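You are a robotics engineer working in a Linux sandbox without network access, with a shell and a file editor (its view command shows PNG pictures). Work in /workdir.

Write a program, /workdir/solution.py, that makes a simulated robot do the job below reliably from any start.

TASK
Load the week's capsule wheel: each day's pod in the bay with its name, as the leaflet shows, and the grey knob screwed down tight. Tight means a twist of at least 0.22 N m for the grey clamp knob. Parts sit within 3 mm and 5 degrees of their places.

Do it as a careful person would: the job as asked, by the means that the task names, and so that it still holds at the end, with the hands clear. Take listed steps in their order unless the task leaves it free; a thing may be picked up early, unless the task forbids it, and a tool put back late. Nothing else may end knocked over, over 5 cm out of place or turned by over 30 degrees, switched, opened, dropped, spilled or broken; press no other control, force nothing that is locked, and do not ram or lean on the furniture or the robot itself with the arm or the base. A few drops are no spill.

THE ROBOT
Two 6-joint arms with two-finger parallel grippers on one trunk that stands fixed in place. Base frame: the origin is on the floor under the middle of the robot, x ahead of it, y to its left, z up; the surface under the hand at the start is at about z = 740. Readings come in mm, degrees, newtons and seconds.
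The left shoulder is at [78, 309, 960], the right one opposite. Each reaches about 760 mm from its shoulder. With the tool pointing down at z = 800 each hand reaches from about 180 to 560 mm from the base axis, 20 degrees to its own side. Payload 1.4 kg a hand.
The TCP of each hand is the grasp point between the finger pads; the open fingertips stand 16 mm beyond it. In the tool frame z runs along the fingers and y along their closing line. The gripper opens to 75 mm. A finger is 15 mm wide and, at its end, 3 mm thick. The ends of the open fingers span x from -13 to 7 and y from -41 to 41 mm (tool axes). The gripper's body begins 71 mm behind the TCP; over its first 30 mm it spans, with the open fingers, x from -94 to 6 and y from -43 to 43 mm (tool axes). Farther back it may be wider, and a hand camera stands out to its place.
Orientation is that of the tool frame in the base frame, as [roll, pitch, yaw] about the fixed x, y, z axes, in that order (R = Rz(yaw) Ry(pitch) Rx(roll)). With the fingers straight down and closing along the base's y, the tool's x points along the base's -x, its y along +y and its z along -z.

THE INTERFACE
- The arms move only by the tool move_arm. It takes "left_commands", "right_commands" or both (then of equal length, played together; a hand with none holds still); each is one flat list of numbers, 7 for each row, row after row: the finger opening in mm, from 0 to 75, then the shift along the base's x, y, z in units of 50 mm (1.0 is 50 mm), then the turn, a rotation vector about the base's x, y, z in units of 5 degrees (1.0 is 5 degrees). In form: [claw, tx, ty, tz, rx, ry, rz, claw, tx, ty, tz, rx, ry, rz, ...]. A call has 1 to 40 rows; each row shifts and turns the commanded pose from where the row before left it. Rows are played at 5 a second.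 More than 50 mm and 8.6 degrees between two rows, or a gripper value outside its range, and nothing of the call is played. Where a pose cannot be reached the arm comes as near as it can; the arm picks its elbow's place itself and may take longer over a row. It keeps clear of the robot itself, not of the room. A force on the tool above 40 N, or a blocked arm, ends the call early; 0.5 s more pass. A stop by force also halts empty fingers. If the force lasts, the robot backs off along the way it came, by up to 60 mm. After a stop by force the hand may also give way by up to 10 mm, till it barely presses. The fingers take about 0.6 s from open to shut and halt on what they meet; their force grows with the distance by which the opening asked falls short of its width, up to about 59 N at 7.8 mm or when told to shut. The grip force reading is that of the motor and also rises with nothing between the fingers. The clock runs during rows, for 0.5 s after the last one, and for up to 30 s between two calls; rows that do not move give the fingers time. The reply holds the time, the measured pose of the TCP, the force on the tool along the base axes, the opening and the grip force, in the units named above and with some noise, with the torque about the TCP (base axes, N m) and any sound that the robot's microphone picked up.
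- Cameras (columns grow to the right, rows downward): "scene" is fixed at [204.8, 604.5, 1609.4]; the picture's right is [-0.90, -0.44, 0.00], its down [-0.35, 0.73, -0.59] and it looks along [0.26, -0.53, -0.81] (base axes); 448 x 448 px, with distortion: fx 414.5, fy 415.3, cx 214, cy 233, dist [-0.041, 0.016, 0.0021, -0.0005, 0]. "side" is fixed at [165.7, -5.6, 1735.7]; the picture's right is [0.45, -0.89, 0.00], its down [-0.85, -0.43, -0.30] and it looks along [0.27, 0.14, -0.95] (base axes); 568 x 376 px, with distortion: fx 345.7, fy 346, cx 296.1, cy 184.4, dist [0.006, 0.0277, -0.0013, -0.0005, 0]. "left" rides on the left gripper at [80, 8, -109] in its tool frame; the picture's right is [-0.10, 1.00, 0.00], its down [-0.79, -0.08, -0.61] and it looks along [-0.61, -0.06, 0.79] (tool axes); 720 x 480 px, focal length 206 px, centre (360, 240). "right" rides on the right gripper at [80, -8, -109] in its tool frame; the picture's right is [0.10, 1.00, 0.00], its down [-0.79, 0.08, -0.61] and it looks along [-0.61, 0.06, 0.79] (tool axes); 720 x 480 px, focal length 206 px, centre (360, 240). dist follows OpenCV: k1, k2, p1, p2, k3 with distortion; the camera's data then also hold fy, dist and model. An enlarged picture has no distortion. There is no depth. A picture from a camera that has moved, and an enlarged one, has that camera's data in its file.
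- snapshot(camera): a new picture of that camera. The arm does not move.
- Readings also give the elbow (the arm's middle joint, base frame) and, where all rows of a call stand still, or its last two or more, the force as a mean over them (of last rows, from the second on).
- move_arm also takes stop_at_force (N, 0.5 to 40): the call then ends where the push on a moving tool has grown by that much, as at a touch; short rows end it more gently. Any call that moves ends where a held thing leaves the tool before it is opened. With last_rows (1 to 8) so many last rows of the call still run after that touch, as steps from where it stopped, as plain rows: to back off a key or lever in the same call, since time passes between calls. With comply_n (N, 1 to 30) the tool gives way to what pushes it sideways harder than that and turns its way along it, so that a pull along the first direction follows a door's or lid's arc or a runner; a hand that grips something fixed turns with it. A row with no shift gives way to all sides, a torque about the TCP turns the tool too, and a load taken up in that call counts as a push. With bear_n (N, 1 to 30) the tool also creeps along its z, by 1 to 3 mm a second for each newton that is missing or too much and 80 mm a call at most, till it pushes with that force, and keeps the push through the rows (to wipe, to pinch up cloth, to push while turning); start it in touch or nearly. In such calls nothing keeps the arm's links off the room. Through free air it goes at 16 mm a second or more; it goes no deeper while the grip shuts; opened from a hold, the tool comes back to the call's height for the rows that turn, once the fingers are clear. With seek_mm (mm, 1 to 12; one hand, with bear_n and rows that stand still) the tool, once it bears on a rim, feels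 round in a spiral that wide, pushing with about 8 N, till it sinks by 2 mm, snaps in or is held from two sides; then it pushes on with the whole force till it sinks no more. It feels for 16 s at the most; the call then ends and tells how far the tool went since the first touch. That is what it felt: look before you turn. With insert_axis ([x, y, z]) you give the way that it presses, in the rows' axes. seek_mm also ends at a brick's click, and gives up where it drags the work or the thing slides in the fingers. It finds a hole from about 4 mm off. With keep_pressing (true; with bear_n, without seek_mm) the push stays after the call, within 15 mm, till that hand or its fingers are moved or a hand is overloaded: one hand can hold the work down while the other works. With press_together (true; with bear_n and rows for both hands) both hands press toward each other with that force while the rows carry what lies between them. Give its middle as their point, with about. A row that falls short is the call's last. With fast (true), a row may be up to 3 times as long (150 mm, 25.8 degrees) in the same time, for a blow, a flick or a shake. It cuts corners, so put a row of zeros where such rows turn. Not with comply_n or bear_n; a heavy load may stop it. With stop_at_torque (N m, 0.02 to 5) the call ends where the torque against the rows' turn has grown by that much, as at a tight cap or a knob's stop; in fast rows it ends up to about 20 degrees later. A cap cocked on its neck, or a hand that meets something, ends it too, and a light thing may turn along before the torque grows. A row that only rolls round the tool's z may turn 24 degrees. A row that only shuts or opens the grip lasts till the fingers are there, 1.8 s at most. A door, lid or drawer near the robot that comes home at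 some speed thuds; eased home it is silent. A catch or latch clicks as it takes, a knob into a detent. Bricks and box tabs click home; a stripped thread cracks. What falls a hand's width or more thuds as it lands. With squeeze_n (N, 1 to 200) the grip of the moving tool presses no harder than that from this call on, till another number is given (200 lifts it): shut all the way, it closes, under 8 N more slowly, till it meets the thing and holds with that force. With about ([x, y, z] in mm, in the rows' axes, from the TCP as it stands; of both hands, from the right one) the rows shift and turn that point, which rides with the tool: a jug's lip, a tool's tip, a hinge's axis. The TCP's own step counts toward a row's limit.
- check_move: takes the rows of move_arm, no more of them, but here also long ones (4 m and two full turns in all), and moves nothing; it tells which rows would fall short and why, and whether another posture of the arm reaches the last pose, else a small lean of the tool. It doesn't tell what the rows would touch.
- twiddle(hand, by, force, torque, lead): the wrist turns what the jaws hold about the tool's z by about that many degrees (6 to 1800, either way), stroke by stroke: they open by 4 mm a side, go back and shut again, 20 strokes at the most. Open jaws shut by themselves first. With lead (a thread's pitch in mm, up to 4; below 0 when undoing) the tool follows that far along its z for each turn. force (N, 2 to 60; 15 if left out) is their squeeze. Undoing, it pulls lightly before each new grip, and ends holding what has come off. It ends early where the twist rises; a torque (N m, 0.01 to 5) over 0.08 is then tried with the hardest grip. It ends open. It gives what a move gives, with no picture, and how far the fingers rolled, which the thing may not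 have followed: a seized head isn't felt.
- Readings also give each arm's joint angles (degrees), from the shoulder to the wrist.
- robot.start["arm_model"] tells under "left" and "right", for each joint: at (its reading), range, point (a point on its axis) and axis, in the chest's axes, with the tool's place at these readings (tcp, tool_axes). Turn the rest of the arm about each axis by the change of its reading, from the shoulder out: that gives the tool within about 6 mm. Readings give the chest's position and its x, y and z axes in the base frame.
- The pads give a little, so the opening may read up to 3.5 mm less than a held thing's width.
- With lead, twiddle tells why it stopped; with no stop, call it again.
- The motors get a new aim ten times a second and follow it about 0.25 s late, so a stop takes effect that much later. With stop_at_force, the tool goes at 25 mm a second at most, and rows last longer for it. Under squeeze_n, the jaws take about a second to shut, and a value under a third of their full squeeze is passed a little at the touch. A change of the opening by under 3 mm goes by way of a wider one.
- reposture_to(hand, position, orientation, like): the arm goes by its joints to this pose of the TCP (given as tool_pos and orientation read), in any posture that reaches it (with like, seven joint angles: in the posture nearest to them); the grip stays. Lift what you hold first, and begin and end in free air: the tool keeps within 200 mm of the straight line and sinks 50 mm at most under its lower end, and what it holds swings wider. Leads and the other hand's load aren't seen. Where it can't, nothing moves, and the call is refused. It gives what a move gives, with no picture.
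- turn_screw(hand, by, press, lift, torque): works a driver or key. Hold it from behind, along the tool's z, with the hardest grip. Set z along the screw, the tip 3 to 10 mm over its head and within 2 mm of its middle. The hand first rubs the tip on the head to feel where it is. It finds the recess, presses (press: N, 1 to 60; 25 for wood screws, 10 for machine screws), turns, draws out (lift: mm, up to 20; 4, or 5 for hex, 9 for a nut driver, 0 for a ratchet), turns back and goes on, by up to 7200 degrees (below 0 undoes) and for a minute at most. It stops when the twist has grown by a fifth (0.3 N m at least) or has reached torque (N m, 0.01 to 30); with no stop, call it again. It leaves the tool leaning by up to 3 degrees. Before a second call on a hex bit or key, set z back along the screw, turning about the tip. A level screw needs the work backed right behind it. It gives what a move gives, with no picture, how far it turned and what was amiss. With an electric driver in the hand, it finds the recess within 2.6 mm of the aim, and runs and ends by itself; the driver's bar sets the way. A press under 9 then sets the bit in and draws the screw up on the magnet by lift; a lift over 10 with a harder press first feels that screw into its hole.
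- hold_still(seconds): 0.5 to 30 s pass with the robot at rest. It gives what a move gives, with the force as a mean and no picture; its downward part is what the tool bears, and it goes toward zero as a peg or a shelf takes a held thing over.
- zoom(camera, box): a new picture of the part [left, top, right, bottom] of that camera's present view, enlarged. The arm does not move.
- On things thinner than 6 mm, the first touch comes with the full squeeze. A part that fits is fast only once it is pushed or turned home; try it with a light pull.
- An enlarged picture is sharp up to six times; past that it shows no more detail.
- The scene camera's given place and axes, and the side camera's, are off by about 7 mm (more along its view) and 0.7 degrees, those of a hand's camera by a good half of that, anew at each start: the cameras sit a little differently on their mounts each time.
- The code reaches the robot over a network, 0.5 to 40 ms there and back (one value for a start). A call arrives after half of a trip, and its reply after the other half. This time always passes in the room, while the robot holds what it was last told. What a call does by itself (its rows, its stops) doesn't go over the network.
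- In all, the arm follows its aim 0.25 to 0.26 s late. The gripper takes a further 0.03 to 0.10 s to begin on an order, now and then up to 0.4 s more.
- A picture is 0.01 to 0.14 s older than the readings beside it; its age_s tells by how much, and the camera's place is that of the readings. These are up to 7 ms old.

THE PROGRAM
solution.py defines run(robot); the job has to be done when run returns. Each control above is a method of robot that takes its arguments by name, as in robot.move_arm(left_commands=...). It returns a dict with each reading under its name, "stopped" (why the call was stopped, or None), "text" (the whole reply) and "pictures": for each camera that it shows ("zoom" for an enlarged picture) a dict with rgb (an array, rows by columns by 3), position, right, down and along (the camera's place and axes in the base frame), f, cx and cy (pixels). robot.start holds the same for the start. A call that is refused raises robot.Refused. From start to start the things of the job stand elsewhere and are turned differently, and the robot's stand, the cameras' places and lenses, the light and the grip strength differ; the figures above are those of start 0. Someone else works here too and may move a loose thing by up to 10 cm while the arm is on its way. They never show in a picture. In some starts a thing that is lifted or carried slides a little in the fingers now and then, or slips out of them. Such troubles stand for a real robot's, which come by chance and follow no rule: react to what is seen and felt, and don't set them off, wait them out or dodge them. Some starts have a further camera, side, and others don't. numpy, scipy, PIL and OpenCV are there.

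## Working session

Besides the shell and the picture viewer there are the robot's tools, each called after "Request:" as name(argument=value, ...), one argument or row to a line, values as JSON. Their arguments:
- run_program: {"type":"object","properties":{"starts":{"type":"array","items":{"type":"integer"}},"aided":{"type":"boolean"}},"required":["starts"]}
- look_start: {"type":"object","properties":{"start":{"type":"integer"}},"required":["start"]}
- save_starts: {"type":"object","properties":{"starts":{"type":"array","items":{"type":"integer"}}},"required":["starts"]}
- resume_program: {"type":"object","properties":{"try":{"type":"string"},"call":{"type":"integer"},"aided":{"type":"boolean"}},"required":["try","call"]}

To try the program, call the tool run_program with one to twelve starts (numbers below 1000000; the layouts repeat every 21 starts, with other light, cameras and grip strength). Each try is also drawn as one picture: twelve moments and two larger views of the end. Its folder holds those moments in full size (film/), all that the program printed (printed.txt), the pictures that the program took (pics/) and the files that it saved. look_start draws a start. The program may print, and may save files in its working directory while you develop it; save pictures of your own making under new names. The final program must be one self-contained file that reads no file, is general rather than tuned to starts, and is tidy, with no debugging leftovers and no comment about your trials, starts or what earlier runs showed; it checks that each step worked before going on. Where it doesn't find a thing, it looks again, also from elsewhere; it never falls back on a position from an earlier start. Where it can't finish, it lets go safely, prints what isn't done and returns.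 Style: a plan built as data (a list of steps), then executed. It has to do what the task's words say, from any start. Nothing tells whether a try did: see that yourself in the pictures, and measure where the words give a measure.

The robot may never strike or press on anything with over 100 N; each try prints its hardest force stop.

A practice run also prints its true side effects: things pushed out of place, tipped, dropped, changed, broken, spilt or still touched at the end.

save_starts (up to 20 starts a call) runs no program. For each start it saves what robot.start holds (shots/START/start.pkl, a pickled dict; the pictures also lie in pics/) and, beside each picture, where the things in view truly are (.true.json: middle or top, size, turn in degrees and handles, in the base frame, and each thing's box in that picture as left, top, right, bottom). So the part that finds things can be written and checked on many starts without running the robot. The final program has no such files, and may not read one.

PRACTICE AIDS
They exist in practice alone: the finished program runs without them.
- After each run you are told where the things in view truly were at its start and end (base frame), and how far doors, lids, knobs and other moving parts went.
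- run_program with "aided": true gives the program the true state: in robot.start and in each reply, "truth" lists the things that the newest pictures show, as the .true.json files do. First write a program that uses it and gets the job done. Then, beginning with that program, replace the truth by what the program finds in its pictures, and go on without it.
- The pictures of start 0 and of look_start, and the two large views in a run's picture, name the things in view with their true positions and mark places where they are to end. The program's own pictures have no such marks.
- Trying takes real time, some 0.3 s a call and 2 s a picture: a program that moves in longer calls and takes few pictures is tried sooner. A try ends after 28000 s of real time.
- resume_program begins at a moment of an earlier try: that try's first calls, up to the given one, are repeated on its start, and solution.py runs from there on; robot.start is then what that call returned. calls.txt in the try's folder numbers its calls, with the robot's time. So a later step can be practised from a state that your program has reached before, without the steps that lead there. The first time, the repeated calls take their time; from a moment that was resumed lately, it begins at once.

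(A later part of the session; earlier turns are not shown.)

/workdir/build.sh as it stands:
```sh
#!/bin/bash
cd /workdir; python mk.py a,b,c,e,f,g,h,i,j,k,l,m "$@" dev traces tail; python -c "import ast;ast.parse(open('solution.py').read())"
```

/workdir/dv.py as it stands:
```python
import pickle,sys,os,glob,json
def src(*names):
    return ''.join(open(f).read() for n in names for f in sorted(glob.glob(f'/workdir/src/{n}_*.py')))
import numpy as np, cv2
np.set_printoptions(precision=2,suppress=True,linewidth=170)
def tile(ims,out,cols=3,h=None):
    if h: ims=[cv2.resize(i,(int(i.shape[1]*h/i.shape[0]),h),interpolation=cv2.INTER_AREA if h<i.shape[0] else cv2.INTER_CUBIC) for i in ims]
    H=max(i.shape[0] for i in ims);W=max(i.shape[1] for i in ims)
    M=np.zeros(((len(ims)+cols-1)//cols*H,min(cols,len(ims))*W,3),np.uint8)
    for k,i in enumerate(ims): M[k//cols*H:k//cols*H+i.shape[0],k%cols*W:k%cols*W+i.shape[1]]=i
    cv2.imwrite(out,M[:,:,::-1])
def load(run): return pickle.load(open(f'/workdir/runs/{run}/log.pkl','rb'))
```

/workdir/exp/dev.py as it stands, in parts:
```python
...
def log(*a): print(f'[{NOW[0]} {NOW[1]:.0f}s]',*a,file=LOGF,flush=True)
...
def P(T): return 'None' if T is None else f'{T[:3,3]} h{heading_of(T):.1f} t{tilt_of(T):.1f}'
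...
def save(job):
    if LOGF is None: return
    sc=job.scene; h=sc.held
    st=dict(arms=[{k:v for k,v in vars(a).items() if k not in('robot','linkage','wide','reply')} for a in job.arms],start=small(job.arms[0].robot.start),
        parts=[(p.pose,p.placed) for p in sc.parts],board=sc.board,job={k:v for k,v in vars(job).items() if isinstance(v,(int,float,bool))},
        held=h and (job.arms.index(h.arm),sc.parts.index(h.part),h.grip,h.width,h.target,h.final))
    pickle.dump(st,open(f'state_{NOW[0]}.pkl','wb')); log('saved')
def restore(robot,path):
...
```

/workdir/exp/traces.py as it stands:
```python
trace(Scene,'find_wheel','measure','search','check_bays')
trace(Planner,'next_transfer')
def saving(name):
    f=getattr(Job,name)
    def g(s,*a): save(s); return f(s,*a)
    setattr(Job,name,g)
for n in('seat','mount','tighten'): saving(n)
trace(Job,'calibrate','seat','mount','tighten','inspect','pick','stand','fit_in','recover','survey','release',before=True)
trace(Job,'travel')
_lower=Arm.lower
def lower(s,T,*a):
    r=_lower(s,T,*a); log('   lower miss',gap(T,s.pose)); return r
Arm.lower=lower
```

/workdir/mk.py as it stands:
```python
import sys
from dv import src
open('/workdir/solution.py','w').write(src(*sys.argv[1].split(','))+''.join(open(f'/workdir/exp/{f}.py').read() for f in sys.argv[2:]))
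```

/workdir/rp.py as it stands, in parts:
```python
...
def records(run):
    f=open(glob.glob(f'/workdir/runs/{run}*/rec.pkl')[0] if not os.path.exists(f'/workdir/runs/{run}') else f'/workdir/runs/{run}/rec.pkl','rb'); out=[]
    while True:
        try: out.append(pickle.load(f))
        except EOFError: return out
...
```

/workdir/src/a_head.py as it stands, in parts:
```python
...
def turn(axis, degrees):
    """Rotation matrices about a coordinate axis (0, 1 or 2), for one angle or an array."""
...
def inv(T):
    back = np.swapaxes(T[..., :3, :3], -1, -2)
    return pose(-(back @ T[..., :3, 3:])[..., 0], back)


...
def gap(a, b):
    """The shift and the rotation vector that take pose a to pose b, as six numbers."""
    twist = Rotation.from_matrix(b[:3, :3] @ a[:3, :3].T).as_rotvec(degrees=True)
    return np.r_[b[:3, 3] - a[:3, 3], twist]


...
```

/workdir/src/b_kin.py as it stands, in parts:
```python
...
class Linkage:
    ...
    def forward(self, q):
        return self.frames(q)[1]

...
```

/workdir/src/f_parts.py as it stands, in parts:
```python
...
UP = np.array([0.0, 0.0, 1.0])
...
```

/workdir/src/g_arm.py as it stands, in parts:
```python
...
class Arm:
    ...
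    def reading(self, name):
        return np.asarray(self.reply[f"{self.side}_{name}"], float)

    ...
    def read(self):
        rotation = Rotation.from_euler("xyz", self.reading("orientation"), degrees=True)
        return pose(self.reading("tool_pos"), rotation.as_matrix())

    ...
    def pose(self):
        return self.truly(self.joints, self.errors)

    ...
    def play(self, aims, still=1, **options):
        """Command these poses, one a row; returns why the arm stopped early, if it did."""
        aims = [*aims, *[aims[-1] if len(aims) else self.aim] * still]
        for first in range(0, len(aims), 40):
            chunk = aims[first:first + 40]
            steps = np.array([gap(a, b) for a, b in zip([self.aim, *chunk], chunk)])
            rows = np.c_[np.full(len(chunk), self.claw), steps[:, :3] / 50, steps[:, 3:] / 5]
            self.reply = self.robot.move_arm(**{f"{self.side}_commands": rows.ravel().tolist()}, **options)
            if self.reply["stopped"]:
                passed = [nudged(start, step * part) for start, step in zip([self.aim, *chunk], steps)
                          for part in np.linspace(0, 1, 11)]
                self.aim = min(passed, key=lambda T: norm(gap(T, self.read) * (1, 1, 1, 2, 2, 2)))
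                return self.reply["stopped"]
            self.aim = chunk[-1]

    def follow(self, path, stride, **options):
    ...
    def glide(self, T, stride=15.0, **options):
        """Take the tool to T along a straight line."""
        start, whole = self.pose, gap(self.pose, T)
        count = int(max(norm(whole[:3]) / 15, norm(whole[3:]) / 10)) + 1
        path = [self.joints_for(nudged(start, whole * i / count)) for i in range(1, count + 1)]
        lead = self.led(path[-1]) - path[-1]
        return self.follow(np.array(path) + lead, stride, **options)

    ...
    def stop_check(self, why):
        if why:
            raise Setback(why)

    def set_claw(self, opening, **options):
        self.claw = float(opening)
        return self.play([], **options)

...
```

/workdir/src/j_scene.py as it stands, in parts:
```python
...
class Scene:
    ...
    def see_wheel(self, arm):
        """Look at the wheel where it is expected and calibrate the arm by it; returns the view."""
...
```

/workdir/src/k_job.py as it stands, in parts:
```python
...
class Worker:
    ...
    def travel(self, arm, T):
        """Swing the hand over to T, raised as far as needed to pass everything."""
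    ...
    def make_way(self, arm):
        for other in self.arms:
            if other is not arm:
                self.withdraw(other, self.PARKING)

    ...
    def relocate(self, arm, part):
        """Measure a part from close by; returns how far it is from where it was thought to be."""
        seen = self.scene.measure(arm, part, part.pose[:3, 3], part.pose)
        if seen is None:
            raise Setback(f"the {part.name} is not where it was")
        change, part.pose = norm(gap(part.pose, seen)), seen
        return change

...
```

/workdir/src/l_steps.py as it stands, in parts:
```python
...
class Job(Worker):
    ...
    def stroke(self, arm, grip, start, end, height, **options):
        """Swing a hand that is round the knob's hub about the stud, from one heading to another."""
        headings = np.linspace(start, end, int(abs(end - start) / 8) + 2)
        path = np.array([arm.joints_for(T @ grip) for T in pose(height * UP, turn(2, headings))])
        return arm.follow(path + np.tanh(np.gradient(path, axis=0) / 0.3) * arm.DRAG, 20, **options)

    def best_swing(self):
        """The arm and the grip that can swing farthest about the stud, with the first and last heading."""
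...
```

View /workdir/runs/017_start6/film.png

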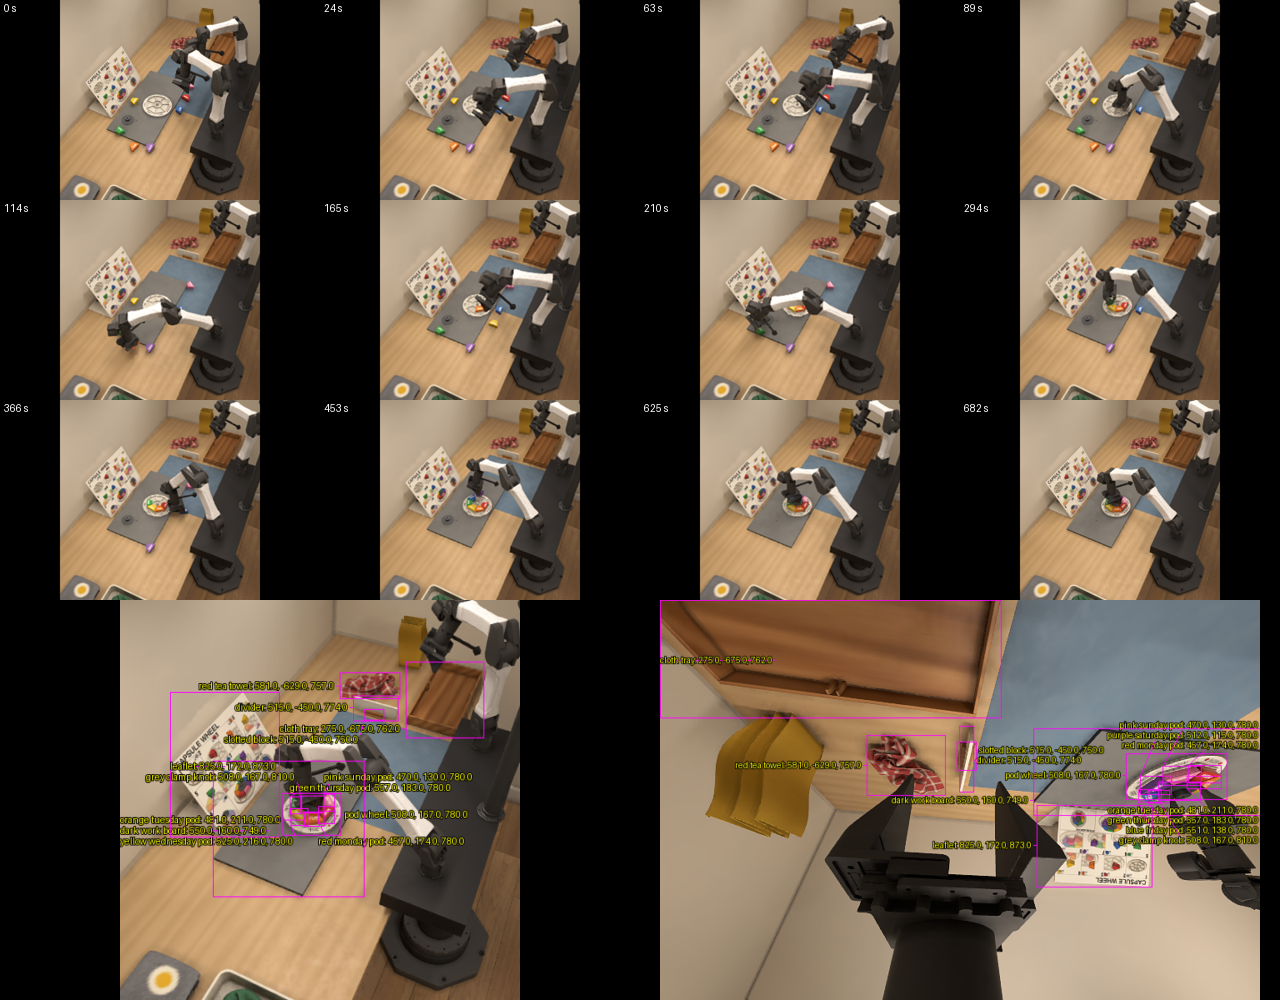

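```bash
cd /workdir; python - <<'EOF'
from rp import *
rec=records('017_start6')
print(rec[40][2]['text'])
print({k:v for k,v in rec[40][2].items() if k not in('text','pictures')}.keys())
print(np.array(rec[40][1]['left_commands']).reshape(-1,7)[:5]*[1,50,50,50,5,5,5])
for i in (39,40,42,43): print(i,rec[i][0],rec[i][2]['left_tool_pos'],rec[i][2]['left_orientation'],rec[i][2]['clock'])
EOF
cat exp/e8.py | head -60
```

```text
clock: 627.5
left_tool_pos: [500.9, 158.2, 822.3]
left_orientation: [175.6, 0.3, -124.5]
left_contact_force: [7.0, -1.1, 0.0]
left_moment: [-0.29, -0.38, -0.12]
left_grip_width: 29.0
left_finger_force: 54.1
left_joint angles: [13.4, 58.4, 0.0, 53.6, 72.0, 91.9, 69.0]
left_elbow: [299.0, 245.2, 1095.3]
right_tool_pos: [298.4, -505.2, 1027.7]
right_orientation: [-178.0, 24.7, -179.0]
right_contact_force: [-0.3, -0.2, -0.4]
right_moment: [0.0, 0.01, -0.01]
right_grip_width: 74.9
right_finger_force: 0.0
right_joint angles: [-43.8, -0.9, 0.0, 94.9, 66.5, 74.4, -41.6]
right_elbow: [71.8, -310.0, 1224.8]
left joints allow a turn about the tool's z of: [190.0, -40.0]
chest position: [-0.1, -0.1, 959.9]
chest axes: [[1.0, 0.0, 0.0001], [0.0, 1.0, 0.0], [-0.0001, 0.0, 1.0]]
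stopped in row 3 (left hand): the torque grew by the amount asked; the commanded pose is now the measured one
dict_keys(['stopped', 'clock', 'left_tool_pos', 'left_orientation', 'left_contact_force', 'left_moment', 'left_grip_width', 'left_finger_force', 'left_joint angles', 'left_elbow', 'right_tool_pos', 'right_orientation', 'right_contact_force', 'right_moment', 'right_grip_width', 'right_finger_force', 'right_joint angles', 'right_elbow', "left joints allow a turn about the tool's z of", 'chest position', 'chest axes', 'stopped in row 3 (left hand)'])
[[ 0.  -1.1 -1.  -9.8  0.2  0.9 -0.5]
 [ 0.  -0.6  0.  -0.5 -0.3  0.4 -7.4]
 [ 0.  -0.6  0.2  0.4 -0.3  0.4 -7.7]
 [ 0.  -0.5  0.3  0.4 -0.3  0.4 -7.7]
 [ 0.  -0.4  0.4  0.4 -0.3  0.4 -7.7]]
39 move_arm [501.1, 159.4, 822.0] [175.8, 0.3, -123.5] 626.6
40 move_arm [500.9, 158.2, 822.3] [175.6, 0.3, -124.5] 627.5
42 move_arm [500.5, 158.4, 821.9] [175.5, 0.2, -124.5] 628.6
43 move_arm [500.2, 157.8, 822.9] [175.4, 0.2, -124.3] 629.5
def run(robot):
    W,arms,parts=setup(robot)
    for a in arms: see_wheel(a,wide=True)
    part=parts[-1]; t,held=pick(arms,part,parts,W); arm=t.arm; log('>> knob',t.final,tilt_of(arm.pose)); done=[]
    if not t.final: return
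    span=[d for d in range(-180,181,5) if arm.room(pose((0,0,56),turn(2,d))@inv(held))>8]; log('>> span',span[0],span[-1]); h0=min(span[-1],np.mean(span)+45)
    G=lambda h=h0,z=STUD_TOP:pose((0,0,z),turn(2,h))@inv(held)
    T=shifted(G(),25*UP); travel(arm,T); see_wheel(arm,done,wide=True,held=(part,held))
    def inhand(): return inv(arm.pose)@see_part(arm,part,arm.pose@held,[3,3,3,3,3,.01],reach=(3,2,1.5,1.2))
    held=inhand(); lead=None
    def kn(tag):
        P=arm.pose@held; last=arm.reply['text'].split('\n')[-1]; log('>>',tag,P[:3,3],round(tilt_of(P),1),round(heading_of(P)),arm.reading('contact_force'),arm.reading('moment'),arm.width,last[:120] if 'chest' not in last else '')
    for k in range(6):
        lead=arm.lower(G(z=STUD_TOP+3.5),25,lead); see_wheel(arm,done,held=(part,held)); kn('low')
        if norm((arm.pose@held)[:2,3])<.8: break
    for k in range(3): arm.nudge(np.r_[0,0,-4,0,0,0],3); kn('down')
    see_wheel(arm,done,held=(part,held)); held=inhand(); kn('seen')
    z=(arm.pose@held)[2,3]
    def rot(a,b,z,**o):
        path=np.array([arm.joints_for(G(h,z)) for h in np.linspace(a,b,int(abs(a-b)/8)+2)]); d=np.gradient(path,axis=0)
        arm.follow(path+np.tanh(d/.3)*arm.DRAG,20,**o)
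    for s in range(10):
        for k in range(3): rot(h0-30*k,h0-30*k-30,z-7); kn('turn')
        see_wheel(arm,done,held=(part,held)); held=inhand(); kn('seen'); z=(arm.pose@held)[2,3]
        if s<2:
            arm.nudge(np.r_[0,0,14,0,0,0],3); kn('pull'); 
            if (arm.pose@held)[2,3]>z+4: log('>> not engaged'); arm.nudge(np.r_[0,0,-14,0,0,0],3); kn('again')
            else: arm.nudge(np.r_[0,0,-8,0,0,0],3)
        arm.set_claw(52); kn('open'); rot(h0-90,h0,z); kn('back'); arm.set_claw(0); kn('shut')
    draw(View(robot.zoom(camera='scene',box=[100,100,348,348])['pictures']['zoom']),[],'scene')
    arm.set_claw(50); arm.glide(shifted(arm.pose,50*UP))
```

```bash
cd /workdir; python - <<'EOF'
import re
p='src/g_arm.py'; s=open(p).read()
old=s[s.index('            if self.reply["stopped"]:\n'):s.index('            self.aim = chunk[-1]\n')]
s=s.replace(old,'''            if self.reply["stopped"]:
                self.aim = self.read
                return self.reply["stopped"]
''')
open(p,'w').write(s)
EOF
cat > exp/e10.py <<'EOF'

def wrench(arm):
    return f"M{arm.reading('moment')*100} F{arm.reading('contact_force')}"
def run(robot):
    job=restore(robot,'/workdir/runs/017_start6/state_20.pkl'); self=job
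    knob, scene = self.scene.knob, self.scene
    arm, grip, start, end = self.best_swing()
    self.make_way(arm)
    arm.claw = 52.0
    self.travel(arm, pose((knob.pose[2, 3] + 30) * UP, turn(2, start)) @ grip)
    scene.see_wheel(arm)
    arm.stop_check(arm.glide(pose(knob.pose[2, 3] * UP, turn(2, start)) @ grip, 8))
    for _ in range(30):
        scene.see_wheel(arm)
        self.relocate(arm, knob)
        height = knob.pose[2, 3]
        knob.pose = pose(height * UP)
        save(self)
        if height<43.0: break
        arm.stop_check(arm.set_claw(0))
        taken = inv(pose(height * UP, turn(2, start))) @ arm.pose
        log('grip',gap(grip,taken),arm.width,wrench(arm))
        why = self.stroke(arm, taken, start, end, height - 3)
        log('after',P(arm.pose@inv(taken)),wrench(arm), inv(arm.base@np.eye(4))[:3,3], arm.errors[:6])
        arm.set_claw(52)
        arm.stop_check(self.stroke(arm, grip, end, start, height))
EOF
./build.sh e10
```

```text
(no output)
```

Request:
resume_program(
  try="017_start6",
  call=496,
)

```text
start 6: the program ran to its end; ended at 748 s after 79 calls; force stops 0; side effects: none; picture: runs/018_start6/film.png
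truly, at the start (base frame, mm): red monday pod middle [347.0, 0.0, 754.0], turned 165.0 degrees; orange tuesday pod middle [489.0, 518.0, 754.0], turned -104.0 degrees; yellow wednesday pod middle [660.0, 201.0, 766.0], turned -92.0 degrees; green thursday pod middle [618.0, 463.0, 766.0], turned -15.0 degrees; blue friday pod middle [352.0, 129.0, 754.0], turned -83.0 degrees; purple saturday pod middle [395.0, 485.0, 763.0], turned -100.0 degrees; pink sunday pod middle [370.0, -116.0, 762.0], turned -34.0 degrees; grey clamp knob middle [623.0, 355.0, 763.0], turned 113.0 degrees; pod wheel middle [500.0, 160.0, 780.0], turned -90.0 degrees; dark work board middle [550.0, 160.0, 749.0], turned -90.0 degrees
truly, at the end (base frame, mm): red monday pod middle [449.0, 162.0, 780.0], turned -93.0 degrees; orange tuesday pod middle [470.0, 202.0, 780.0], turned -145.0 degrees; yellow wednesday pod middle [514.0, 210.0, 780.0], turned 164.0 degrees; green thursday pod middle [548.0, 180.0, 780.0], turned 113.0 degrees; blue friday pod middle [546.0, 134.0, 780.0], turned 61.0 degrees; purple saturday pod middle [509.0, 108.0, 780.0], turned 10.0 degrees; pink sunday pod middle [466.0, 120.0, 780.0], turned -42.0 degrees; grey clamp knob middle [501.0, 160.0, 806.0], turned 94.0 degrees; pod wheel middle [501.0, 160.0, 780.0], turned -93.0 degrees; dark work board middle [550.0, 160.0, 749.0], turned -90.0 degrees; leaflet middle [825.0, 172.0, 873.0], turned -91.0 degrees; cloth tray middle [275.0, -675.0, 762.0], turned -90.0 degrees; divider middle [515.0, -450.0, 774.0], turned 0.0 degrees; slotted block middle [515.0, -450.0, 750.0], turned 0.0 degrees; red tea towel middle [581.0, -629.0, 757.0], its own corners [[527.0, -618.0, 741.0], [480.0, -667.0, 745.0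], [721.0, -604.0, 741.0], [694.0, -499.0, 741.0]], 28% lying open
```

```bash
cd /workdir; grep -vE "saved" runs/018_start6/log.txt | cut -c1-170 | head -80; ls runs/018_start6; tail -3 runs/018_start6/calls.txt
```

```text
[22 594s]    travel right [-205.9 -655.2  268. ] h-178.4 t160.0 -> None 
[23 597s]    travel left [ -1.7  -2.5 105. ] h-125.0 t180.0 -> None 
[24 597s]    learn left fit0.97/135 [ 1.3 -1.2  0.8  0.  -0.1 -0.1]
[26 599s]    learn left fit0.99/110 [ 0.   0.9 -0.2  0.1  0.1  0. ]
[27 599s]    measure left cla -> [ 0.  -0.2 49. ] h0.0 t0.2 [ 0.  -0.2 -0.  -0.1 -0.1  0. ] fit0.93/135
[28 600s] grip [-0.6 -0.7 -1.6  0.4 -0.  -0.1] 30.6 M[ 0.  7. -3.] F[ 1.7 -0.6  0.4]
[29 605s] after [ 0.7 -3.4 48.9] h-95.1 t0.5 M[-2. 21.  8.] F[ 3.7 -2.4  2.1] [485.8 188.7 752. ] [-27.1  29.6   2.   -0.   -0.    1.9]
[32 611s]    learn left fit0.99/110 [-0.1 -0.3  0.2  0.1 -0.  -0.4]
[33 611s]    measure left cla -> [-0.1 -0.2 48.5] h0.0 t0.2 [-0.1 -0.2 -0.5 -0.1 -0.2  0. ] fit0.92/131
[34 613s] grip [-0.7 -0.4 -2.9  0.3  0.2  0.3] 29.8 M[13. 27. -3.] F[ 2.1 -1.2 -0.1]
[35 618s] after [ 0.5 -2.5 48.4] h-95.0 t0.2 M[ 2. 32.  2.] F[-3.6  2.5  1.2] [485.8 188.7 752. ] [-27.1  29.7   2.1   0.   -0.    1.9]
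[38 624s]    learn left fit0.99/113 [ 0.4 -0.9  0.5  0.1 -0.1 -0.4]
[39 624s]    measure left cla -> [ 0.2 -0.4 48.2] h0.0 t0.3 [ 0.2 -0.4 -0.3 -0.1 -0.3  0. ] fit0.94/136
[40 625s] grip [-0.1 -0.1 -3.2  0.4  0.3  0.2] 29.1 M[-2.  1. -2.] F[ 9.1 -1.6  0.8]
[41 630s] after [ 0.2 -2.7 48. ] h-94.6 t0.4 M[-27.  -4.   3.] F[1.6 1.1 0.8] [485.8 188.7 752. ] [-27.2  29.6   2.1  -0.   -0.    2. ]
[44 636s]    learn left fit0.99/110 [-0.1  0.2 -0.2  0.1 -0.  -0.3]
[45 636s]    measure left cla -> [-0.1 -0.1 47.4] h0.0 t0.3 [-0.1 -0.1 -0.8 -0.2 -0.2  0. ] fit0.97/139
[46 638s] grip [-1.3 -0.2 -2.3  0.3  0.2 -0.1] 30.7 M[ -9. -19.  -4.] F[-3.   0.8  0.3]
[47 643s] after [ 0.7 -2.1 47.7] h-95.0 t0.5 M[ 1. 41. 11.] F[ 9.9 -4.8  1.4] [485.8 188.7 752. ] [-27.2  29.6   2.2  -0.   -0.    2. ]
[50 649s]    learn left fit1.00/110 [ 0.3  0.7  0.1  0.1  0.1 -0.7]
[51 649s]    measure left cla -> [ 0.1 -0.1 47. ] h0.0 t0.2 [ 0.1 -0.1 -0.4 -0.1 -0.2  0. ] fit0.94/134
[52 650s] grip [-1.8 -0.5 -1.8  0.4  0.6  0.1] 31.1 M[-15. -26.   7.] F[-4.3  0.1 -0.1]
[53 655s] after [ 0.8 -1.9 47.3] h-95.0 t0.7 M[ 7. 48.  8.] F[ 3.4 -1.7  1.1] [485.8 188.7 752. ] [-27.3  29.5   2.3  -0.   -0.    2. ]
[56 661s]    learn left fit1.00/112 [ 0.6 -0.6  0.1 -0.1 -0.1 -0.7]
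[57 661s]    measure left cla -> [ 0.  -0.1 46.4] h0.0 t0.3 [ 0.  -0.1 -0.6 -0.2 -0.1  0. ] fit0.92/134
[58 663s] grip [ 0.7  0.1 -3.1  0.3  0.2  0.4] 30.4 M[ 8. 30. -3.] F[ 3.7 -1.2 -1. ]
[59 668s] after [ 0.1 -1.5 46. ] h-94.6 t0.3 M[  3. -13.  12.] F[-9.7  4.   1.8] [485.8 188.7 752. ] [-27.4  29.3   2.5   0.   -0.    2.1]
[62 674s]    learn left fit0.99/112 [-0.6 -0.1 -0.2  0.   0.1 -1. ]
[63 674s]    measure left cla -> [-0.1 -0.1 45.9] h0.0 t0.3 [-0.1 -0.1 -0.4 -0.2 -0.3  0. ] fit0.95/138
[64 675s] grip [-0.5 -0.6 -2.4  0.4  0.3  0.3] 28.8 M[-10. -22.   2.] F[-3.3 -0.4 -0.2]
[65 680s] after [ 2.  -0.8 45.7] h-94.5 t0.4 M[ 7. 21. 12.] F[ 8.  -3.5  2.6] [485.8 188.7 752. ] [-27.2  29.8   2.6   0.   -0.    2.2]
[68 686s]    learn left fit0.99/112 [ 1.1 -0.4  0.4 -0.  -0.1 -2.1]
[69 686s]    measure left cla -> [ 0.2 -0.2 45.2] h0.0 t0.1 [ 0.2 -0.2 -0.7 -0.1 -0.1  0. ] fit0.92/133
[70 688s] grip [-1.2  0.  -3.2  0.4  0.2  0.3] 30.6 M[19. 17.  0.] F[-1.8 -0.7  0.7]
[71 693s] after [ 0.3 -1.6 45. ] h-94.3 t0.1 M[-16. -36.   7.] F[0.5 0.1 0.9] [485.8 188.7 752. ] [-27.3  29.4   3.1   0.   -0.1   2.1]
[74 699s]    learn left fit0.98/116 [-0.5 -0.1 -0.3  0.1  0.1 -2.7]
[75 699s]    measure left cla -> [ 0.1  0.  44.9] h0.0 t0.3 [ 0.1  0.  -0.4 -0.3 -0.1  0. ] fit0.92/134
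[76 700s] grip [-0.5 -0.9 -1.3  0.7  0.2  2.4] 30.8 M[ -3. -15.   0.] F[-2.5  0.6 -0.9]
[77 705s] after [ 1.3 -1.6 44.9] h-94.5 t0.5 M[-8. 40.  7.] F[ 3.9 -1.   1.7] [485.8 188.7 752. ] [-27.9  27.    3.2   0.   -0.1   4. ]
[80 711s]    learn left fit0.99/108 [-0.1  0.2 -0.5  0.   0.2 -0.3]
[81 711s]    measure left cla -> [ 0.2 -0.1 44.3] h-0.0 t0.2 [ 0.2 -0.1 -0.6 -0.2  0.  -0. ] fit0.89/128
[82 713s] grip [-1.2 -0.7 -2.   0.2  0.2  0.3] 29.6 M[ 9. 16. -2.] F[ 3.9 -1.3 -0.9]
[83 718s] after [ 1.7 -1.6 44.4] h-94.8 t0.4 M[18. 42. 10.] F[ 4.4 -2.2  2.4] [485.8 188.7 752. ] [-28.3  26.    3.2   0.   -0.1   4. ]
[86 724s]    learn left fit0.99/112 [ 0.8 -0.6  0.4 -0.2  0.1 -0.2]
[87 724s]    measure left cla -> [ 0.2 -0.1 43.9] h-0.0 t0.2 [ 0.2 -0.1 -0.4 -0.2  0.  -0. ] fit0.92/133
[88 725s] grip [ 1.  -0.3 -2.5  0.4  0.2  0.4] 29.8 M[ 1. -9.  5.] F[-0.7 -0.6  0.5]
[89 730s] after [ 1.5 -1.5 43.9] h-94.7 t0.7 M[-12.  39.   4.] F[ 3.6 -1.3  0.8] [485.8 188.7 752. ] [-28.6  25.1   3.2   0.   -0.1   4. ]
[92 736s]    learn left fit0.97/128 [-0.1 -1.5  0.3  0.2 -0.  -0.4]
[93 736s]    measure left cla -> [ 0.2 -0.2 43.5] h0.0 t0.2 [ 0.2 -0.2 -0.4 -0.2 -0.1  0. ] fit0.95/137
[94 737s] grip [ 0.9 -0.2 -2.9  0.3  0.3  0.4] 30.8 M[ 6. 31. -1.] F[ 1.6 -0.8 -0.4]
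[95 742s] after [ 1.4  0.6 43.8] h-94.5 t0.5 M[-13.  46.   9.] F[2.7 1.  1. ] [485.8 188.7 752. ] [-28.8  24.9   3.2   0.1  -0.1   4.1]
[98 748s]    learn left fit0.98/110 [ 0.1  1.9 -0.   0.   0.2  0.2]
[99 748s]    measure left cla -> [ 0.1  0.1 43. ] h0.0 t0.2 [ 0.1  0.1 -0.5 -0.2 -0.   0. ] fit0.97/139
[99 748s] cpu 4
calls.txt
film
film.png
log.txt
pics
printed.txt
rec.pkl
solution.py
state_27.pkl
state_33.pkl
state_39.pkl
state_45.pkl
state_51.pkl
state_57.pkl
state_63.pkl
state_69.pkl
state_75.pkl
state_81.pkl
state_87.pkl
state_93.pkl
state_99.pkl
573 748.1 s move_arm
574 748.1 s zoom
575 748.2 s zoom
```

```bash
cd /workdir; cat > exp/e11.py <<'EOF'

def wrench(arm):
    return f"M{arm.reading('moment')*100} F{arm.reading('contact_force')}"
def jt(arm):
    q=arm.joints; T=arm.linkage.forward(q); J=np.array([gap(T,arm.linkage.forward(q+.01*e))/.01 for e in np.eye(6)])
    return 100*(np.degrees(J[:,:3])@arm.reading('contact_force')/1000+J[:,3:]@arm.reading('moment'))
def loose(arm): arm.doubt[arm.BASE, arm.BASE] += np.diag(np.square([1, 1, 0, 0, 0, 3]))
PRESS=3
def run(robot):
    job=restore(robot,'/workdir/runs/018_start6/state_99.pkl'); self=job
    knob, scene = self.scene.knob, self.scene
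    arm, grip, start, end = self.best_swing()
    y0=arm.errors[5]
    for _ in range(8):
        loose(arm); scene.see_wheel(arm)
        self.relocate(arm, knob)
        height = knob.pose[2, 3]
        knob.pose = pose(height * UP)
        save(self)
        arm.stop_check(arm.set_claw(0))
        taken = inv(pose(height * UP, turn(2, start))) @ arm.pose
        log('grip',gap(grip,taken),arm.width,wrench(arm))
        for a in np.arange(start,end,-15):
            self.stroke(arm, taken, a, a-15, height - PRESS)
            loose(arm); scene.see_wheel(arm)
            log('after',P(arm.pose@inv(taken)),wrench(arm),'tau',jt(arm),'wheel',round(arm.errors[5]-y0,1))
            if abs(arm.errors[5]-y0)>12: return
        arm.set_claw(52)
        arm.stop_check(self.stroke(arm, grip, end, start, height))
EOF
./build.sh e11
```

```text
(no output)
```

Request:
resume_program(
  try="018_start6",
  call=575,
)

```text
start 6: the program ran to its end; ended at 810 s after 68 calls; force stops 0; side effects: ww knob is still touched; picture: runs/019_start6/film.png
truly, at the start (base frame, mm): red monday pod middle [347.0, 0.0, 754.0], turned 165.0 degrees; orange tuesday pod middle [489.0, 518.0, 754.0], turned -104.0 degrees; yellow wednesday pod middle [660.0, 201.0, 766.0], turned -92.0 degrees; green thursday pod middle [618.0, 463.0, 766.0], turned -15.0 degrees; blue friday pod middle [352.0, 129.0, 754.0], turned -83.0 degrees; purple saturday pod middle [395.0, 485.0, 763.0], turned -100.0 degrees; pink sunday pod middle [370.0, -116.0, 762.0], turned -34.0 degrees; grey clamp knob middle [623.0, 355.0, 763.0], turned 113.0 degrees; pod wheel middle [500.0, 160.0, 780.0], turned -90.0 degrees; dark work board middle [550.0, 160.0, 749.0], turned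 -90.0 degrees
truly, at the end (base frame, mm): red monday pod middle [491.0, 188.0, 780.0], turned -137.0 degrees; orange tuesday pod middle [533.0, 202.0, 780.0], turned 172.0 degrees; yellow wednesday pod middle [571.0, 178.0, 780.0], turned 121.0 degrees; green thursday pod middle [574.0, 132.0, 780.0], turned 69.0 degrees; blue friday pod middle [541.0, 102.0, 780.0], turned 18.0 degrees; purple saturday pod middle [496.0, 108.0, 780.0], turned -34.0 degrees; pink sunday pod middle [474.0, 146.0, 780.0], turned -85.0 degrees; grey clamp knob middle [526.0, 151.0, 805.0], turned 53.0 degrees; pod wheel middle [526.0, 151.0, 780.0], turned -137.0 degrees; dark work board middle [550.0, 160.0, 749.0], turned -90.0 degrees; leaflet middle [825.0, 172.0, 873.0], turned -91.0 degrees; cloth tray middle [275.0, -675.0, 762.0], turned -90.0 degrees; divider middle [515.0, -450.0, 774.0], turned 0.0 degrees; slotted block middle [515.0, -450.0, 750.0], turned 0.0 degrees; red tea towel middle [581.0, -629.0, 757.0], its own corners [[527.0, -618.0, 741.0], [480.0, -667.0, 745.0], [721.0, -604.0, 741.0], [694.0, -499.0, 741.0]], 28% lying open
```

```bash
cd /workdir; grep -vE "saved|learn" runs/019_start6/log.txt | cut -c1-170 | head -80
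```

```text
[102 750s]    measure left cla -> [ 0.1 -0.  42.9] h0.0 t0.2 [ 0.1 -0.  -0.1 -0.2 -0.  -0. ] fit0.95/137
[103 752s] grip [-1.9 -0.8 -0.5  0.6  5.3 -2.5] 31.0 M[ 6. 20. -4.] F[ 3.4 -1.5  0.3]
[105 753s] after [-0.3  0.9 43. ] h43.4 t0.5 M[-11. -36.   7.] F[-2.5  0.7  1.2] tau [  1.9 -54.2   5.1  29.7   4.2   1.5] wheel 0.4
[107 755s] after [-0.2  0.9 42.9] h28.9 t0.2 M[-40. -33.  14.] F[-16.2   6.5  -0.6] tau [ 69.3 226.7 396.1 367.   -6.1  40.7] wheel 1.1
[109 756s] after [ 0.  1. 43.] h11.3 t0.3 M[-37.  14.  10.] F[ 3.7 -0.5  1.5] tau [  40.  -114.5 -110.3  -76.    32.4  -10.8] wheel -0.3
[111 758s] after [ 0.5  1.1 42.8] h-0.0 t0.5 M[-37.  34.  13.] F[11.3 -1.1  4.7] tau [ 121.6 -341.1 -299.4 -213.3    8.    -7. ] wheel 1.3
[113 760s] after [ 0.8  0.7 42.9] h-16.4 t0.2 M[-26.   1.  11.] F[-7.7  4.3 -0.1] tau [ 96.1 116.  180.6 197.3  -0.2  -5.6] wheel 1.7
[115 761s] after [ 0.7  0.8 43. ] h-32.1 t0.3 M[-27.   4.   6.] F[-0.4  0.6  1.4] tau [ 27.3 -60.1 -20.1  15.8  16.8  -3.8] wheel 1.6
[117 763s] after [ 0.9  0.5 42.7] h-46.9 t0.4 M[-14.  23.   6.] F[-12.4   5.9  -0.2] tau [101.2 213.  355.9 338.3   7.6 -31.9] wheel 1.9
[119 765s] after [ 0.9  0.1 42.7] h-61.9 t0.1 M[ 1. 33.  4.] F[ 3.3 -0.6  2.5] tau [  21.1 -124.2 -109.   -36.5  -10.5   11. ] wheel 2.2
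[121 766s] after [ 1.  -0.1 42.7] h-77.0 t0.1 M[19. 40. 13.] F[15.1 -5.8  1.3] tau [ -45.8 -235.3 -435.8 -334.4  -18.    52.7] wheel 2.1
[123 768s] after [ 0.9 -0.4 42.5] h-92.2 t0.0 M[ 6. 43.  8.] F[ 4.6 -2.5  1.3] tau [ -43.   -87.5 -140.1  -79.    12.2   16.4] wheel 2.1
[127 774s]    measure left cla -> [-0.  -0.  42.3] h0.0 t0.2 [-0.  -0.  -0.6 -0.1 -0.2 -0. ] fit0.91/132
[128 776s] grip [-1.9 -0.2 -0.2  0.5  0.1  0.2] 29.0 M[11. 34. -5.] F[ 2.6 -1.5  0.4]
[130 777s] after [-0.2  0.4 42.1] h45.4 t0.2 M[-18. -23.   6.] F[1.  0.9 1.8] tau [  60.  -117.3  -86.7  -39.1   -4.7   -7.9] wheel 3.7
[132 779s] after [-0.   0.5 42. ] h29.8 t0.3 M[  2. -11.   6.] F[-2.9  3.4  0.4] tau [117.2  24.6  82.3  81.5 -46.1  11.8] wheel 5.0
[134 780s] after [ 0.   0.5 42. ] h14.4 t0.3 M[-4.  6.  3.] F[-0.3  0.5  1.9] tau [ 21.2 -74.  -24.5  22.1  -0.5   0.2] wheel 5.9
[136 782s] after [ 0.2  0.5 42.1] h-1.2 t0.3 M[-38. -21.   9.] F[10.4 -2.3  1.1] tau [  45.1 -228.7 -335.7 -283.2   14.5  -13.3] wheel 6.5
[138 784s] after [ 0.2  0.4 41.9] h-15.8 t0.3 M[-4. 41.  2.] F[ 4.1 -0.7  1.5] tau [  24.5  -86.6 -103.8  -55.8    4.6    4.5] wheel 7.2
[140 785s] after [ 0.3  0.2 41.9] h-31.3 t0.2 M[-9. 29. 11.] F[-1.2  1.6 -0.3] tau [67.1 61.  75.6 63.3 -0.7 -9.2] wheel 7.6
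[142 787s] after [ 0.3  0.1 41.9] h-46.7 t0.1 M[-13.  30.   7.] F[ 1.3 -0.2  1.5] tau [ 14.7 -61.  -44.7  -2.7  14.   -3. ] wheel 8.0
[144 788s] after [ 0.2  0.  41.9] h-61.8 t0.3 M[ 7. 38. 10.] F[1.9 0.  1.1] tau [ 34.2 -36.  -37.5  -2.5  -8.1  -2.7] wheel 8.2
[146 790s] after [ 0.4 -0.1 41.8] h-76.6 t0.1 M[-3. 42.  6.] F[ 4.1 -0.7  1.9] tau [  26.6 -104.  -123.3  -57.    -2.1   10.6] wheel 8.6
[148 791s] after [ 0.4 -0.3 41.7] h-91.9 t0.1 M[ 3. 36.  7.] F[ 4.1 -1.3  0.5] tau [   0.1  -48.  -103.3  -68.4    4.3   10.7] wheel 8.6
[152 797s]    measure left cla -> [-0.  -0.1 42. ] h0.0 t0.2 [-0.  -0.1 -0.4 -0.1 -0.2 -0. ] fit0.92/133
[153 799s] grip [-1.4 -0.7 -2.   0.5  0.4 -0.4] 30.5 M[ 9. 30. -4.] F[ 2.7 -1.4  0. ]
[155 800s] after [ 0.1  1.  41.9] h43.5 t0.3 M[-33. -27.   4.] F[-1.6  0.4  1.8] tau [  0.1 -92.5 -30.3  11.4  28.1  -1.3] wheel 8.7
[157 802s] after [ 0.2  1.  41.8] h29.9 t0.2 M[-30.   6.   6.] F[1.7 2.5 1.1] tau [142.3 -65.8 -50.8 -21.6 -16.7   2.5] wheel 9.9
[159 804s] after [ 0.5  1.1 41.7] h14.6 t0.3 M[-22. -30.  14.] F[-4.5  3.1  0.8] tau [ 94.4   2.7  79.4  93.4 -16.   -2.7] wheel 10.6
[161 805s] after [ 0.8  0.9 41.9] h1.8 t0.4 M[-8. -7. 38.] F[1.9 0.2 0.9] tau [ 72.1 -74.7 -73.6 -48.2  -8.6 -35.6] wheel 11.8
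[163 807s] after [-0.6  1.2 41.7] h-21.0 t0.9 M[-14.  -2.  26.] F[-0.7  1.1  0.3] tau [ 67.1  -5.7  13.2  19.   -2.8 -24.1] wheel 6.4
[165 809s] after [-0.4  1.5 41.6] h-27.7 t0.4 M[-20.   0.  34.] F[-2.3  1.3  0.3] tau [ 63.3  16.6  51.8  57.2   8.7 -36.8] wheel 8.3
[167 810s] after [ 0.   1.3 41.6] h-38.2 t1.5 M[ 0. -2. 33.] F[ 1.1 -2.1 -0.4] tau [-49.1  -8.1 -37.7 -45.1  25.8 -33.9] wheel 13.9
[167 810s] cpu 5
```

```bash
cd /workdir; sed -n '625,632p' runs/019_start6/calls.txt; python - <<'EOF'
s=open('exp/e11.py').read()
s=s[:s.index('PRESS=3')]+'''
def run(robot):
    job=restore(robot,'/workdir/runs/019_start6/state_152.pkl'); self=job
    knob, scene = self.scene.knob, self.scene
    arm, grip, start, end = self.best_swing()
    height=42
    arm.stop_check(arm.set_claw(0))
    taken = inv(pose(height * UP, turn(2, start))) @ arm.pose
    def go(a,b,press):
        self.stroke(arm, taken, a, b, height - press); log('after',b,P(arm.pose@inv(taken)),wrench(arm))
        return arm.reading('moment')[2]
    a=start
    while a>end:
        m=go(a,a-5,3); a-=5
        if m>.3: break
    log('undo')
    for k in range(8): go(a,a+3,25); a+=3
    log('strip')
    for k in range(22):
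        m=go(a,a-3,25); a-=3
        if m>2: break
    arm.set_claw(52); loose(arm); scene.see_wheel(arm)
'''
open('exp/e12.py','w').write(s)
EOF
./build.sh e12
```

```text
625 792.2 s move_arm
626 797.1 s move_arm
627 797.1 s zoom
628 797.3 s zoom
629 798.9 s move_arm
630 800.4 s move_arm
631 800.4 s zoom
632 802.1 s move_arm
```

Request:
resume_program(
  try="019_start6",
  call=628,
)

```text
start 6: the program ran to its end; ended at 842 s after 47 calls; force stops 0; side effects: ww knob is still touched; picture: runs/020_start6/film.png
truly, at the start (base frame, mm): red monday pod middle [347.0, 0.0, 754.0], turned 165.0 degrees; orange tuesday pod middle [489.0, 518.0, 754.0], turned -104.0 degrees; yellow wednesday pod middle [660.0, 201.0, 766.0], turned -92.0 degrees; green thursday pod middle [618.0, 463.0, 766.0], turned -15.0 degrees; blue friday pod middle [352.0, 129.0, 754.0], turned -83.0 degrees; purple saturday pod middle [395.0, 485.0, 763.0], turned -100.0 degrees; pink sunday pod middle [370.0, -116.0, 762.0], turned -34.0 degrees; grey clamp knob middle [623.0, 355.0, 763.0], turned 113.0 degrees; pod wheel middle [500.0, 160.0, 780.0], turned -90.0 degrees; dark work board middle [550.0, 160.0, 749.0], turned -90.0 degrees
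truly, at the end (base frame, mm): red monday pod middle [471.0, 177.0, 780.0], turned -113.0 degrees; orange tuesday pod middle [505.0, 207.0, 780.0], turned -164.0 degrees; yellow wednesday pod middle [549.0, 199.0, 780.0], turned 144.0 degrees; green thursday pod middle [570.0, 159.0, 780.0], turned 93.0 degrees; blue friday pod middle [552.0, 118.0, 780.0], turned 41.0 degrees; purple saturday pod middle [508.0, 105.0, 780.0], turned -10.0 degrees; pink sunday pod middle [472.0, 132.0, 780.0], turned -61.0 degrees; grey clamp knob middle [518.0, 157.0, 805.0], turned 55.0 degrees; pod wheel middle [518.0, 157.0, 780.0], turned -113.0 degrees; dark work board middle [550.0, 160.0, 749.0], turned -90.0 degrees; leaflet middle [825.0, 172.0, 873.0], turned -91.0 degrees; cloth tray middle [275.0, -675.0, 762.0], turned -90.0 degrees; divider middle [515.0, -450.0, 774.0], turned 0.0 degrees; slotted block middle [515.0, -450.0, 750.0], turned 0.0 degrees; red tea towel middle [581.0, -629.0, 757.0], its own corners [[527.0, -618.0, 741.0], [480.0, -667.0, 745.0], [721.0, -604.0, 741.0], [694.0, -499.0, 741.0]], 28% lying open
```

```bash
cd /workdir; grep -vE "saved" runs/020_start6/log.txt | cut -c1-130 | head -80
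```

```text
[155 801s] after 62.5 [ 0.4 -1.5 42.1] h63.0 t0.4 M[ -2. -33.   4.] F[-4.9  1.2  0.5]
[156 802s] after 57.5 [ 0.9 -0.4 41.5] h58.0 t0.3 M[-15. -45.  12.] F[-12.4   2.8   1.1]
[157 803s] after 52.5 [ 1.3  0.3 42.3] h53.0 t0.2 M[ -7. -19.  12.] F[ 8.3 -2.9  0.4]
[158 804s] after 47.5 [ 1.  -0.4 41.2] h47.8 t0.3 M[-10. -14.  13.] F[-12.2   3.8   1. ]
[159 805s] after 42.5 [ 1.4 -0.7 41.5] h43.3 t0.1 M[0. 6. 4.] F[-1.7  1.6  1.5]
[160 806s] after 37.5 [ 1.7 -0.2 41.7] h38.0 t0.1 M[-34. -14.   5.] F[0.2 1.2 1.4]
[161 807s] after 32.5 [ 1.8 -0.2 41.7] h33.0 t0.2 M[-27. -44.   6.] F[ 0.  -0.1  1.2]
[162 808s] after 27.5 [ 2.4  0.1 41.6] h28.3 t0.3 M[-20. -23.   7.] F[-3.2  1.5 -0.4]
[163 809s] after 22.5 [ 2.  -0.1 41.7] h23.4 t0.1 M[-5.  7. 11.] F[4.4 0.2 1.8]
[164 810s] after 17.5 [ 2.1  0.  41.3] h18.9 t0.1 M[ -4. -36.  20.] F[-15.5   4.2  -0.3]
[165 811s] after 12.5 [ 2.6  0.7 41.7] h14.2 t0.2 M[16. 26. 20.] F[14.2 -4.9  0.9]
[166 812s] after 7.5 [ 2.3  0.6 41.2] h9.7 t0.2 M[-6.  7. 25.] F[ 2.9 -0.8  1.1]
[167 812s] after 2.5 [ 2.3  0.7 41.7] h4.7 t0.3 M[ 5. -7. 31.] F[ 2.7 -0.9  0.9]
[167 812s] undo
[168 814s] after 5.5 [ 2.2  1.1 41. ] h4.9 t0.6 M[-16.  -7.  -7.] F[-2.5  0.8  7.3]
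[169 815s] after 8.5 [ 1.9  1.1 40.7] h6.6 t0.6 M[-14.  -5. -28.] F[-10.9   5.1   7.1]
[170 816s] after 11.5 [ 2.1  1.9 41. ] h9.7 t0.6 M[-26.  -8. -23.] F[-0.9  0.7  8.2]
[171 817s] after 14.5 [ 2.4  2.7 41.1] h13.2 t0.9 M[-11.   2. -18.] F[ 3.1 -1.7  7.6]
[172 818s] after 17.5 [ 2.4  2.1 40.9] h16.2 t0.9 M[ -8.   0. -15.] F[0.3 0.4 7.9]
[173 819s] after 20.5 [ 2.4  2.3 40.8] h19.3 t0.9 M[ -7.  -3. -17.] F[ 0.7 -0.1  8.4]
[174 820s] after 23.5 [ 2.2  1.6 41. ] h22.6 t0.9 M[-13. -15. -13.] F[-0.9  2.1  6.9]
[175 820s] after 26.5 [ 2.2  1.4 41. ] h25.7 t0.7 M[-12. -23.  -7.] F[-0.7  1.4  7.5]
[175 820s] strip
[176 821s] after 23.5 [ 2.1  0.6 40.8] h24.0 t0.4 M[-24. -36.   8.] F[-5.   2.5  7.2]
[177 822s] after 20.5 [ 2.   0.4 40.8] h21.5 t0.4 M[ -8. -10.  16.] F[-2.9  0.9  6.4]
[178 823s] after 17.5 [ 2.   0.5 40.8] h18.5 t0.6 M[-24. -30.  17.] F[-4.2  1.3  6.7]
[179 824s] after 14.5 [ 2.   0.4 40.9] h16.1 t0.4 M[-16.  -3.  18.] F[0.2 0.5 7.6]
[180 825s] after 11.5 [ 2.   0.2 40.6] h13.1 t0.8 M[-12. -13.  15.] F[-10.2   4.1   7.7]
[181 826s] after 8.5 [ 2.4  0.2 41.4] h10.4 t0.9 M[-5. 18. 25.] F[11.4 -2.3  7.5]
[182 827s] after 5.5 [ 2.2  0.2 41. ] h7.7 t1.0 M[-12.  -9.  27.] F[1.3 0.1 8.5]
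[183 828s] after 2.5 [ 2.4  0.  41.1] h4.7 t0.7 M[-12.  11.  22.] F[10.1 -1.1  7.8]
[184 829s] after -0.5 [ 2.4  0.6 40.8] h2.3 t0.8 M[-41. -12.  37.] F[-2.2  1.3  7.5]
[185 830s] after -3.5 [ 2.2  0.7 40.8] h-0.7 t0.7 M[-25.  -4.  35.] F[-4.   1.2  7.6]
[186 831s] after -6.5 [ 2.7  0.8 41.1] h-3.9 t0.9 M[-36.  10.  32.] F[ 9.8 -2.9  7.3]
[187 832s] after -9.5 [ 1.8  0.9 40.8] h-7.5 t0.7 M[-13.  -2.  23.] F[ 6.5 -1.4  7.5]
[188 833s] after -12.5 [ 1.6  0.9 40.5] h-9.4 t0.8 M[-26. -17.  39.] F[0.9 0.  7.2]
[189 834s] after -15.5 [ 1.7  1.1 40.2] h-11.9 t0.7 M[-34. -15.  47.] F[-7.3  4.2  7.1]
[190 835s] after -18.5 [ 2.1  1.1 40.6] h-14.6 t0.8 M[-15.  -2.  52.] F[ 1.5 -0.5  7.6]
[191 836s] after -21.5 [ 2.2  1.2 40.5] h-17.0 t0.9 M[-38.  -4.  63.] F[-2.5  1.9  7.2]
[192 837s] after -24.5 [ 2.3  1.1 40.5] h-19.3 t0.8 M[-37. -14.  67.] F[-0.7  0.6  8.7]
[193 838s] after -27.5 [ 2.7  1.  40.8] h-21.9 t1.0 M[-30.  -1.  75.] F[-1.3  1.2  7. ]
[194 838s] after -30.5 [ 2.8  0.9 41.1] h-24.2 t1.1 M[-20.  -1.  86.] F[10.8 -4.   7.3]
[195 839s] after -33.5 [ 2.7  1.  40.7] h-27.1 t1.1 M[-29.  15.  92.] F[ 2.3 -1.2  8.1]
[196 840s] after -36.5 [ 3.7 -0.1 40.4] h-30.4 t1.5 M[-33.  17.  83.] F[2.6 0.7 8. ]
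[197 841s] after -39.5 [ 8.  -6.5 41.3] h-36.8 t2.4 M[-5. 74. 42.] F[ 5.1 -1.2  7.6]
[199 842s]    learn left fit1.00/79 [ 7.6 -6.8 -1.  -0.   0.2 -0. ]
[199 842s] cpu 1
```

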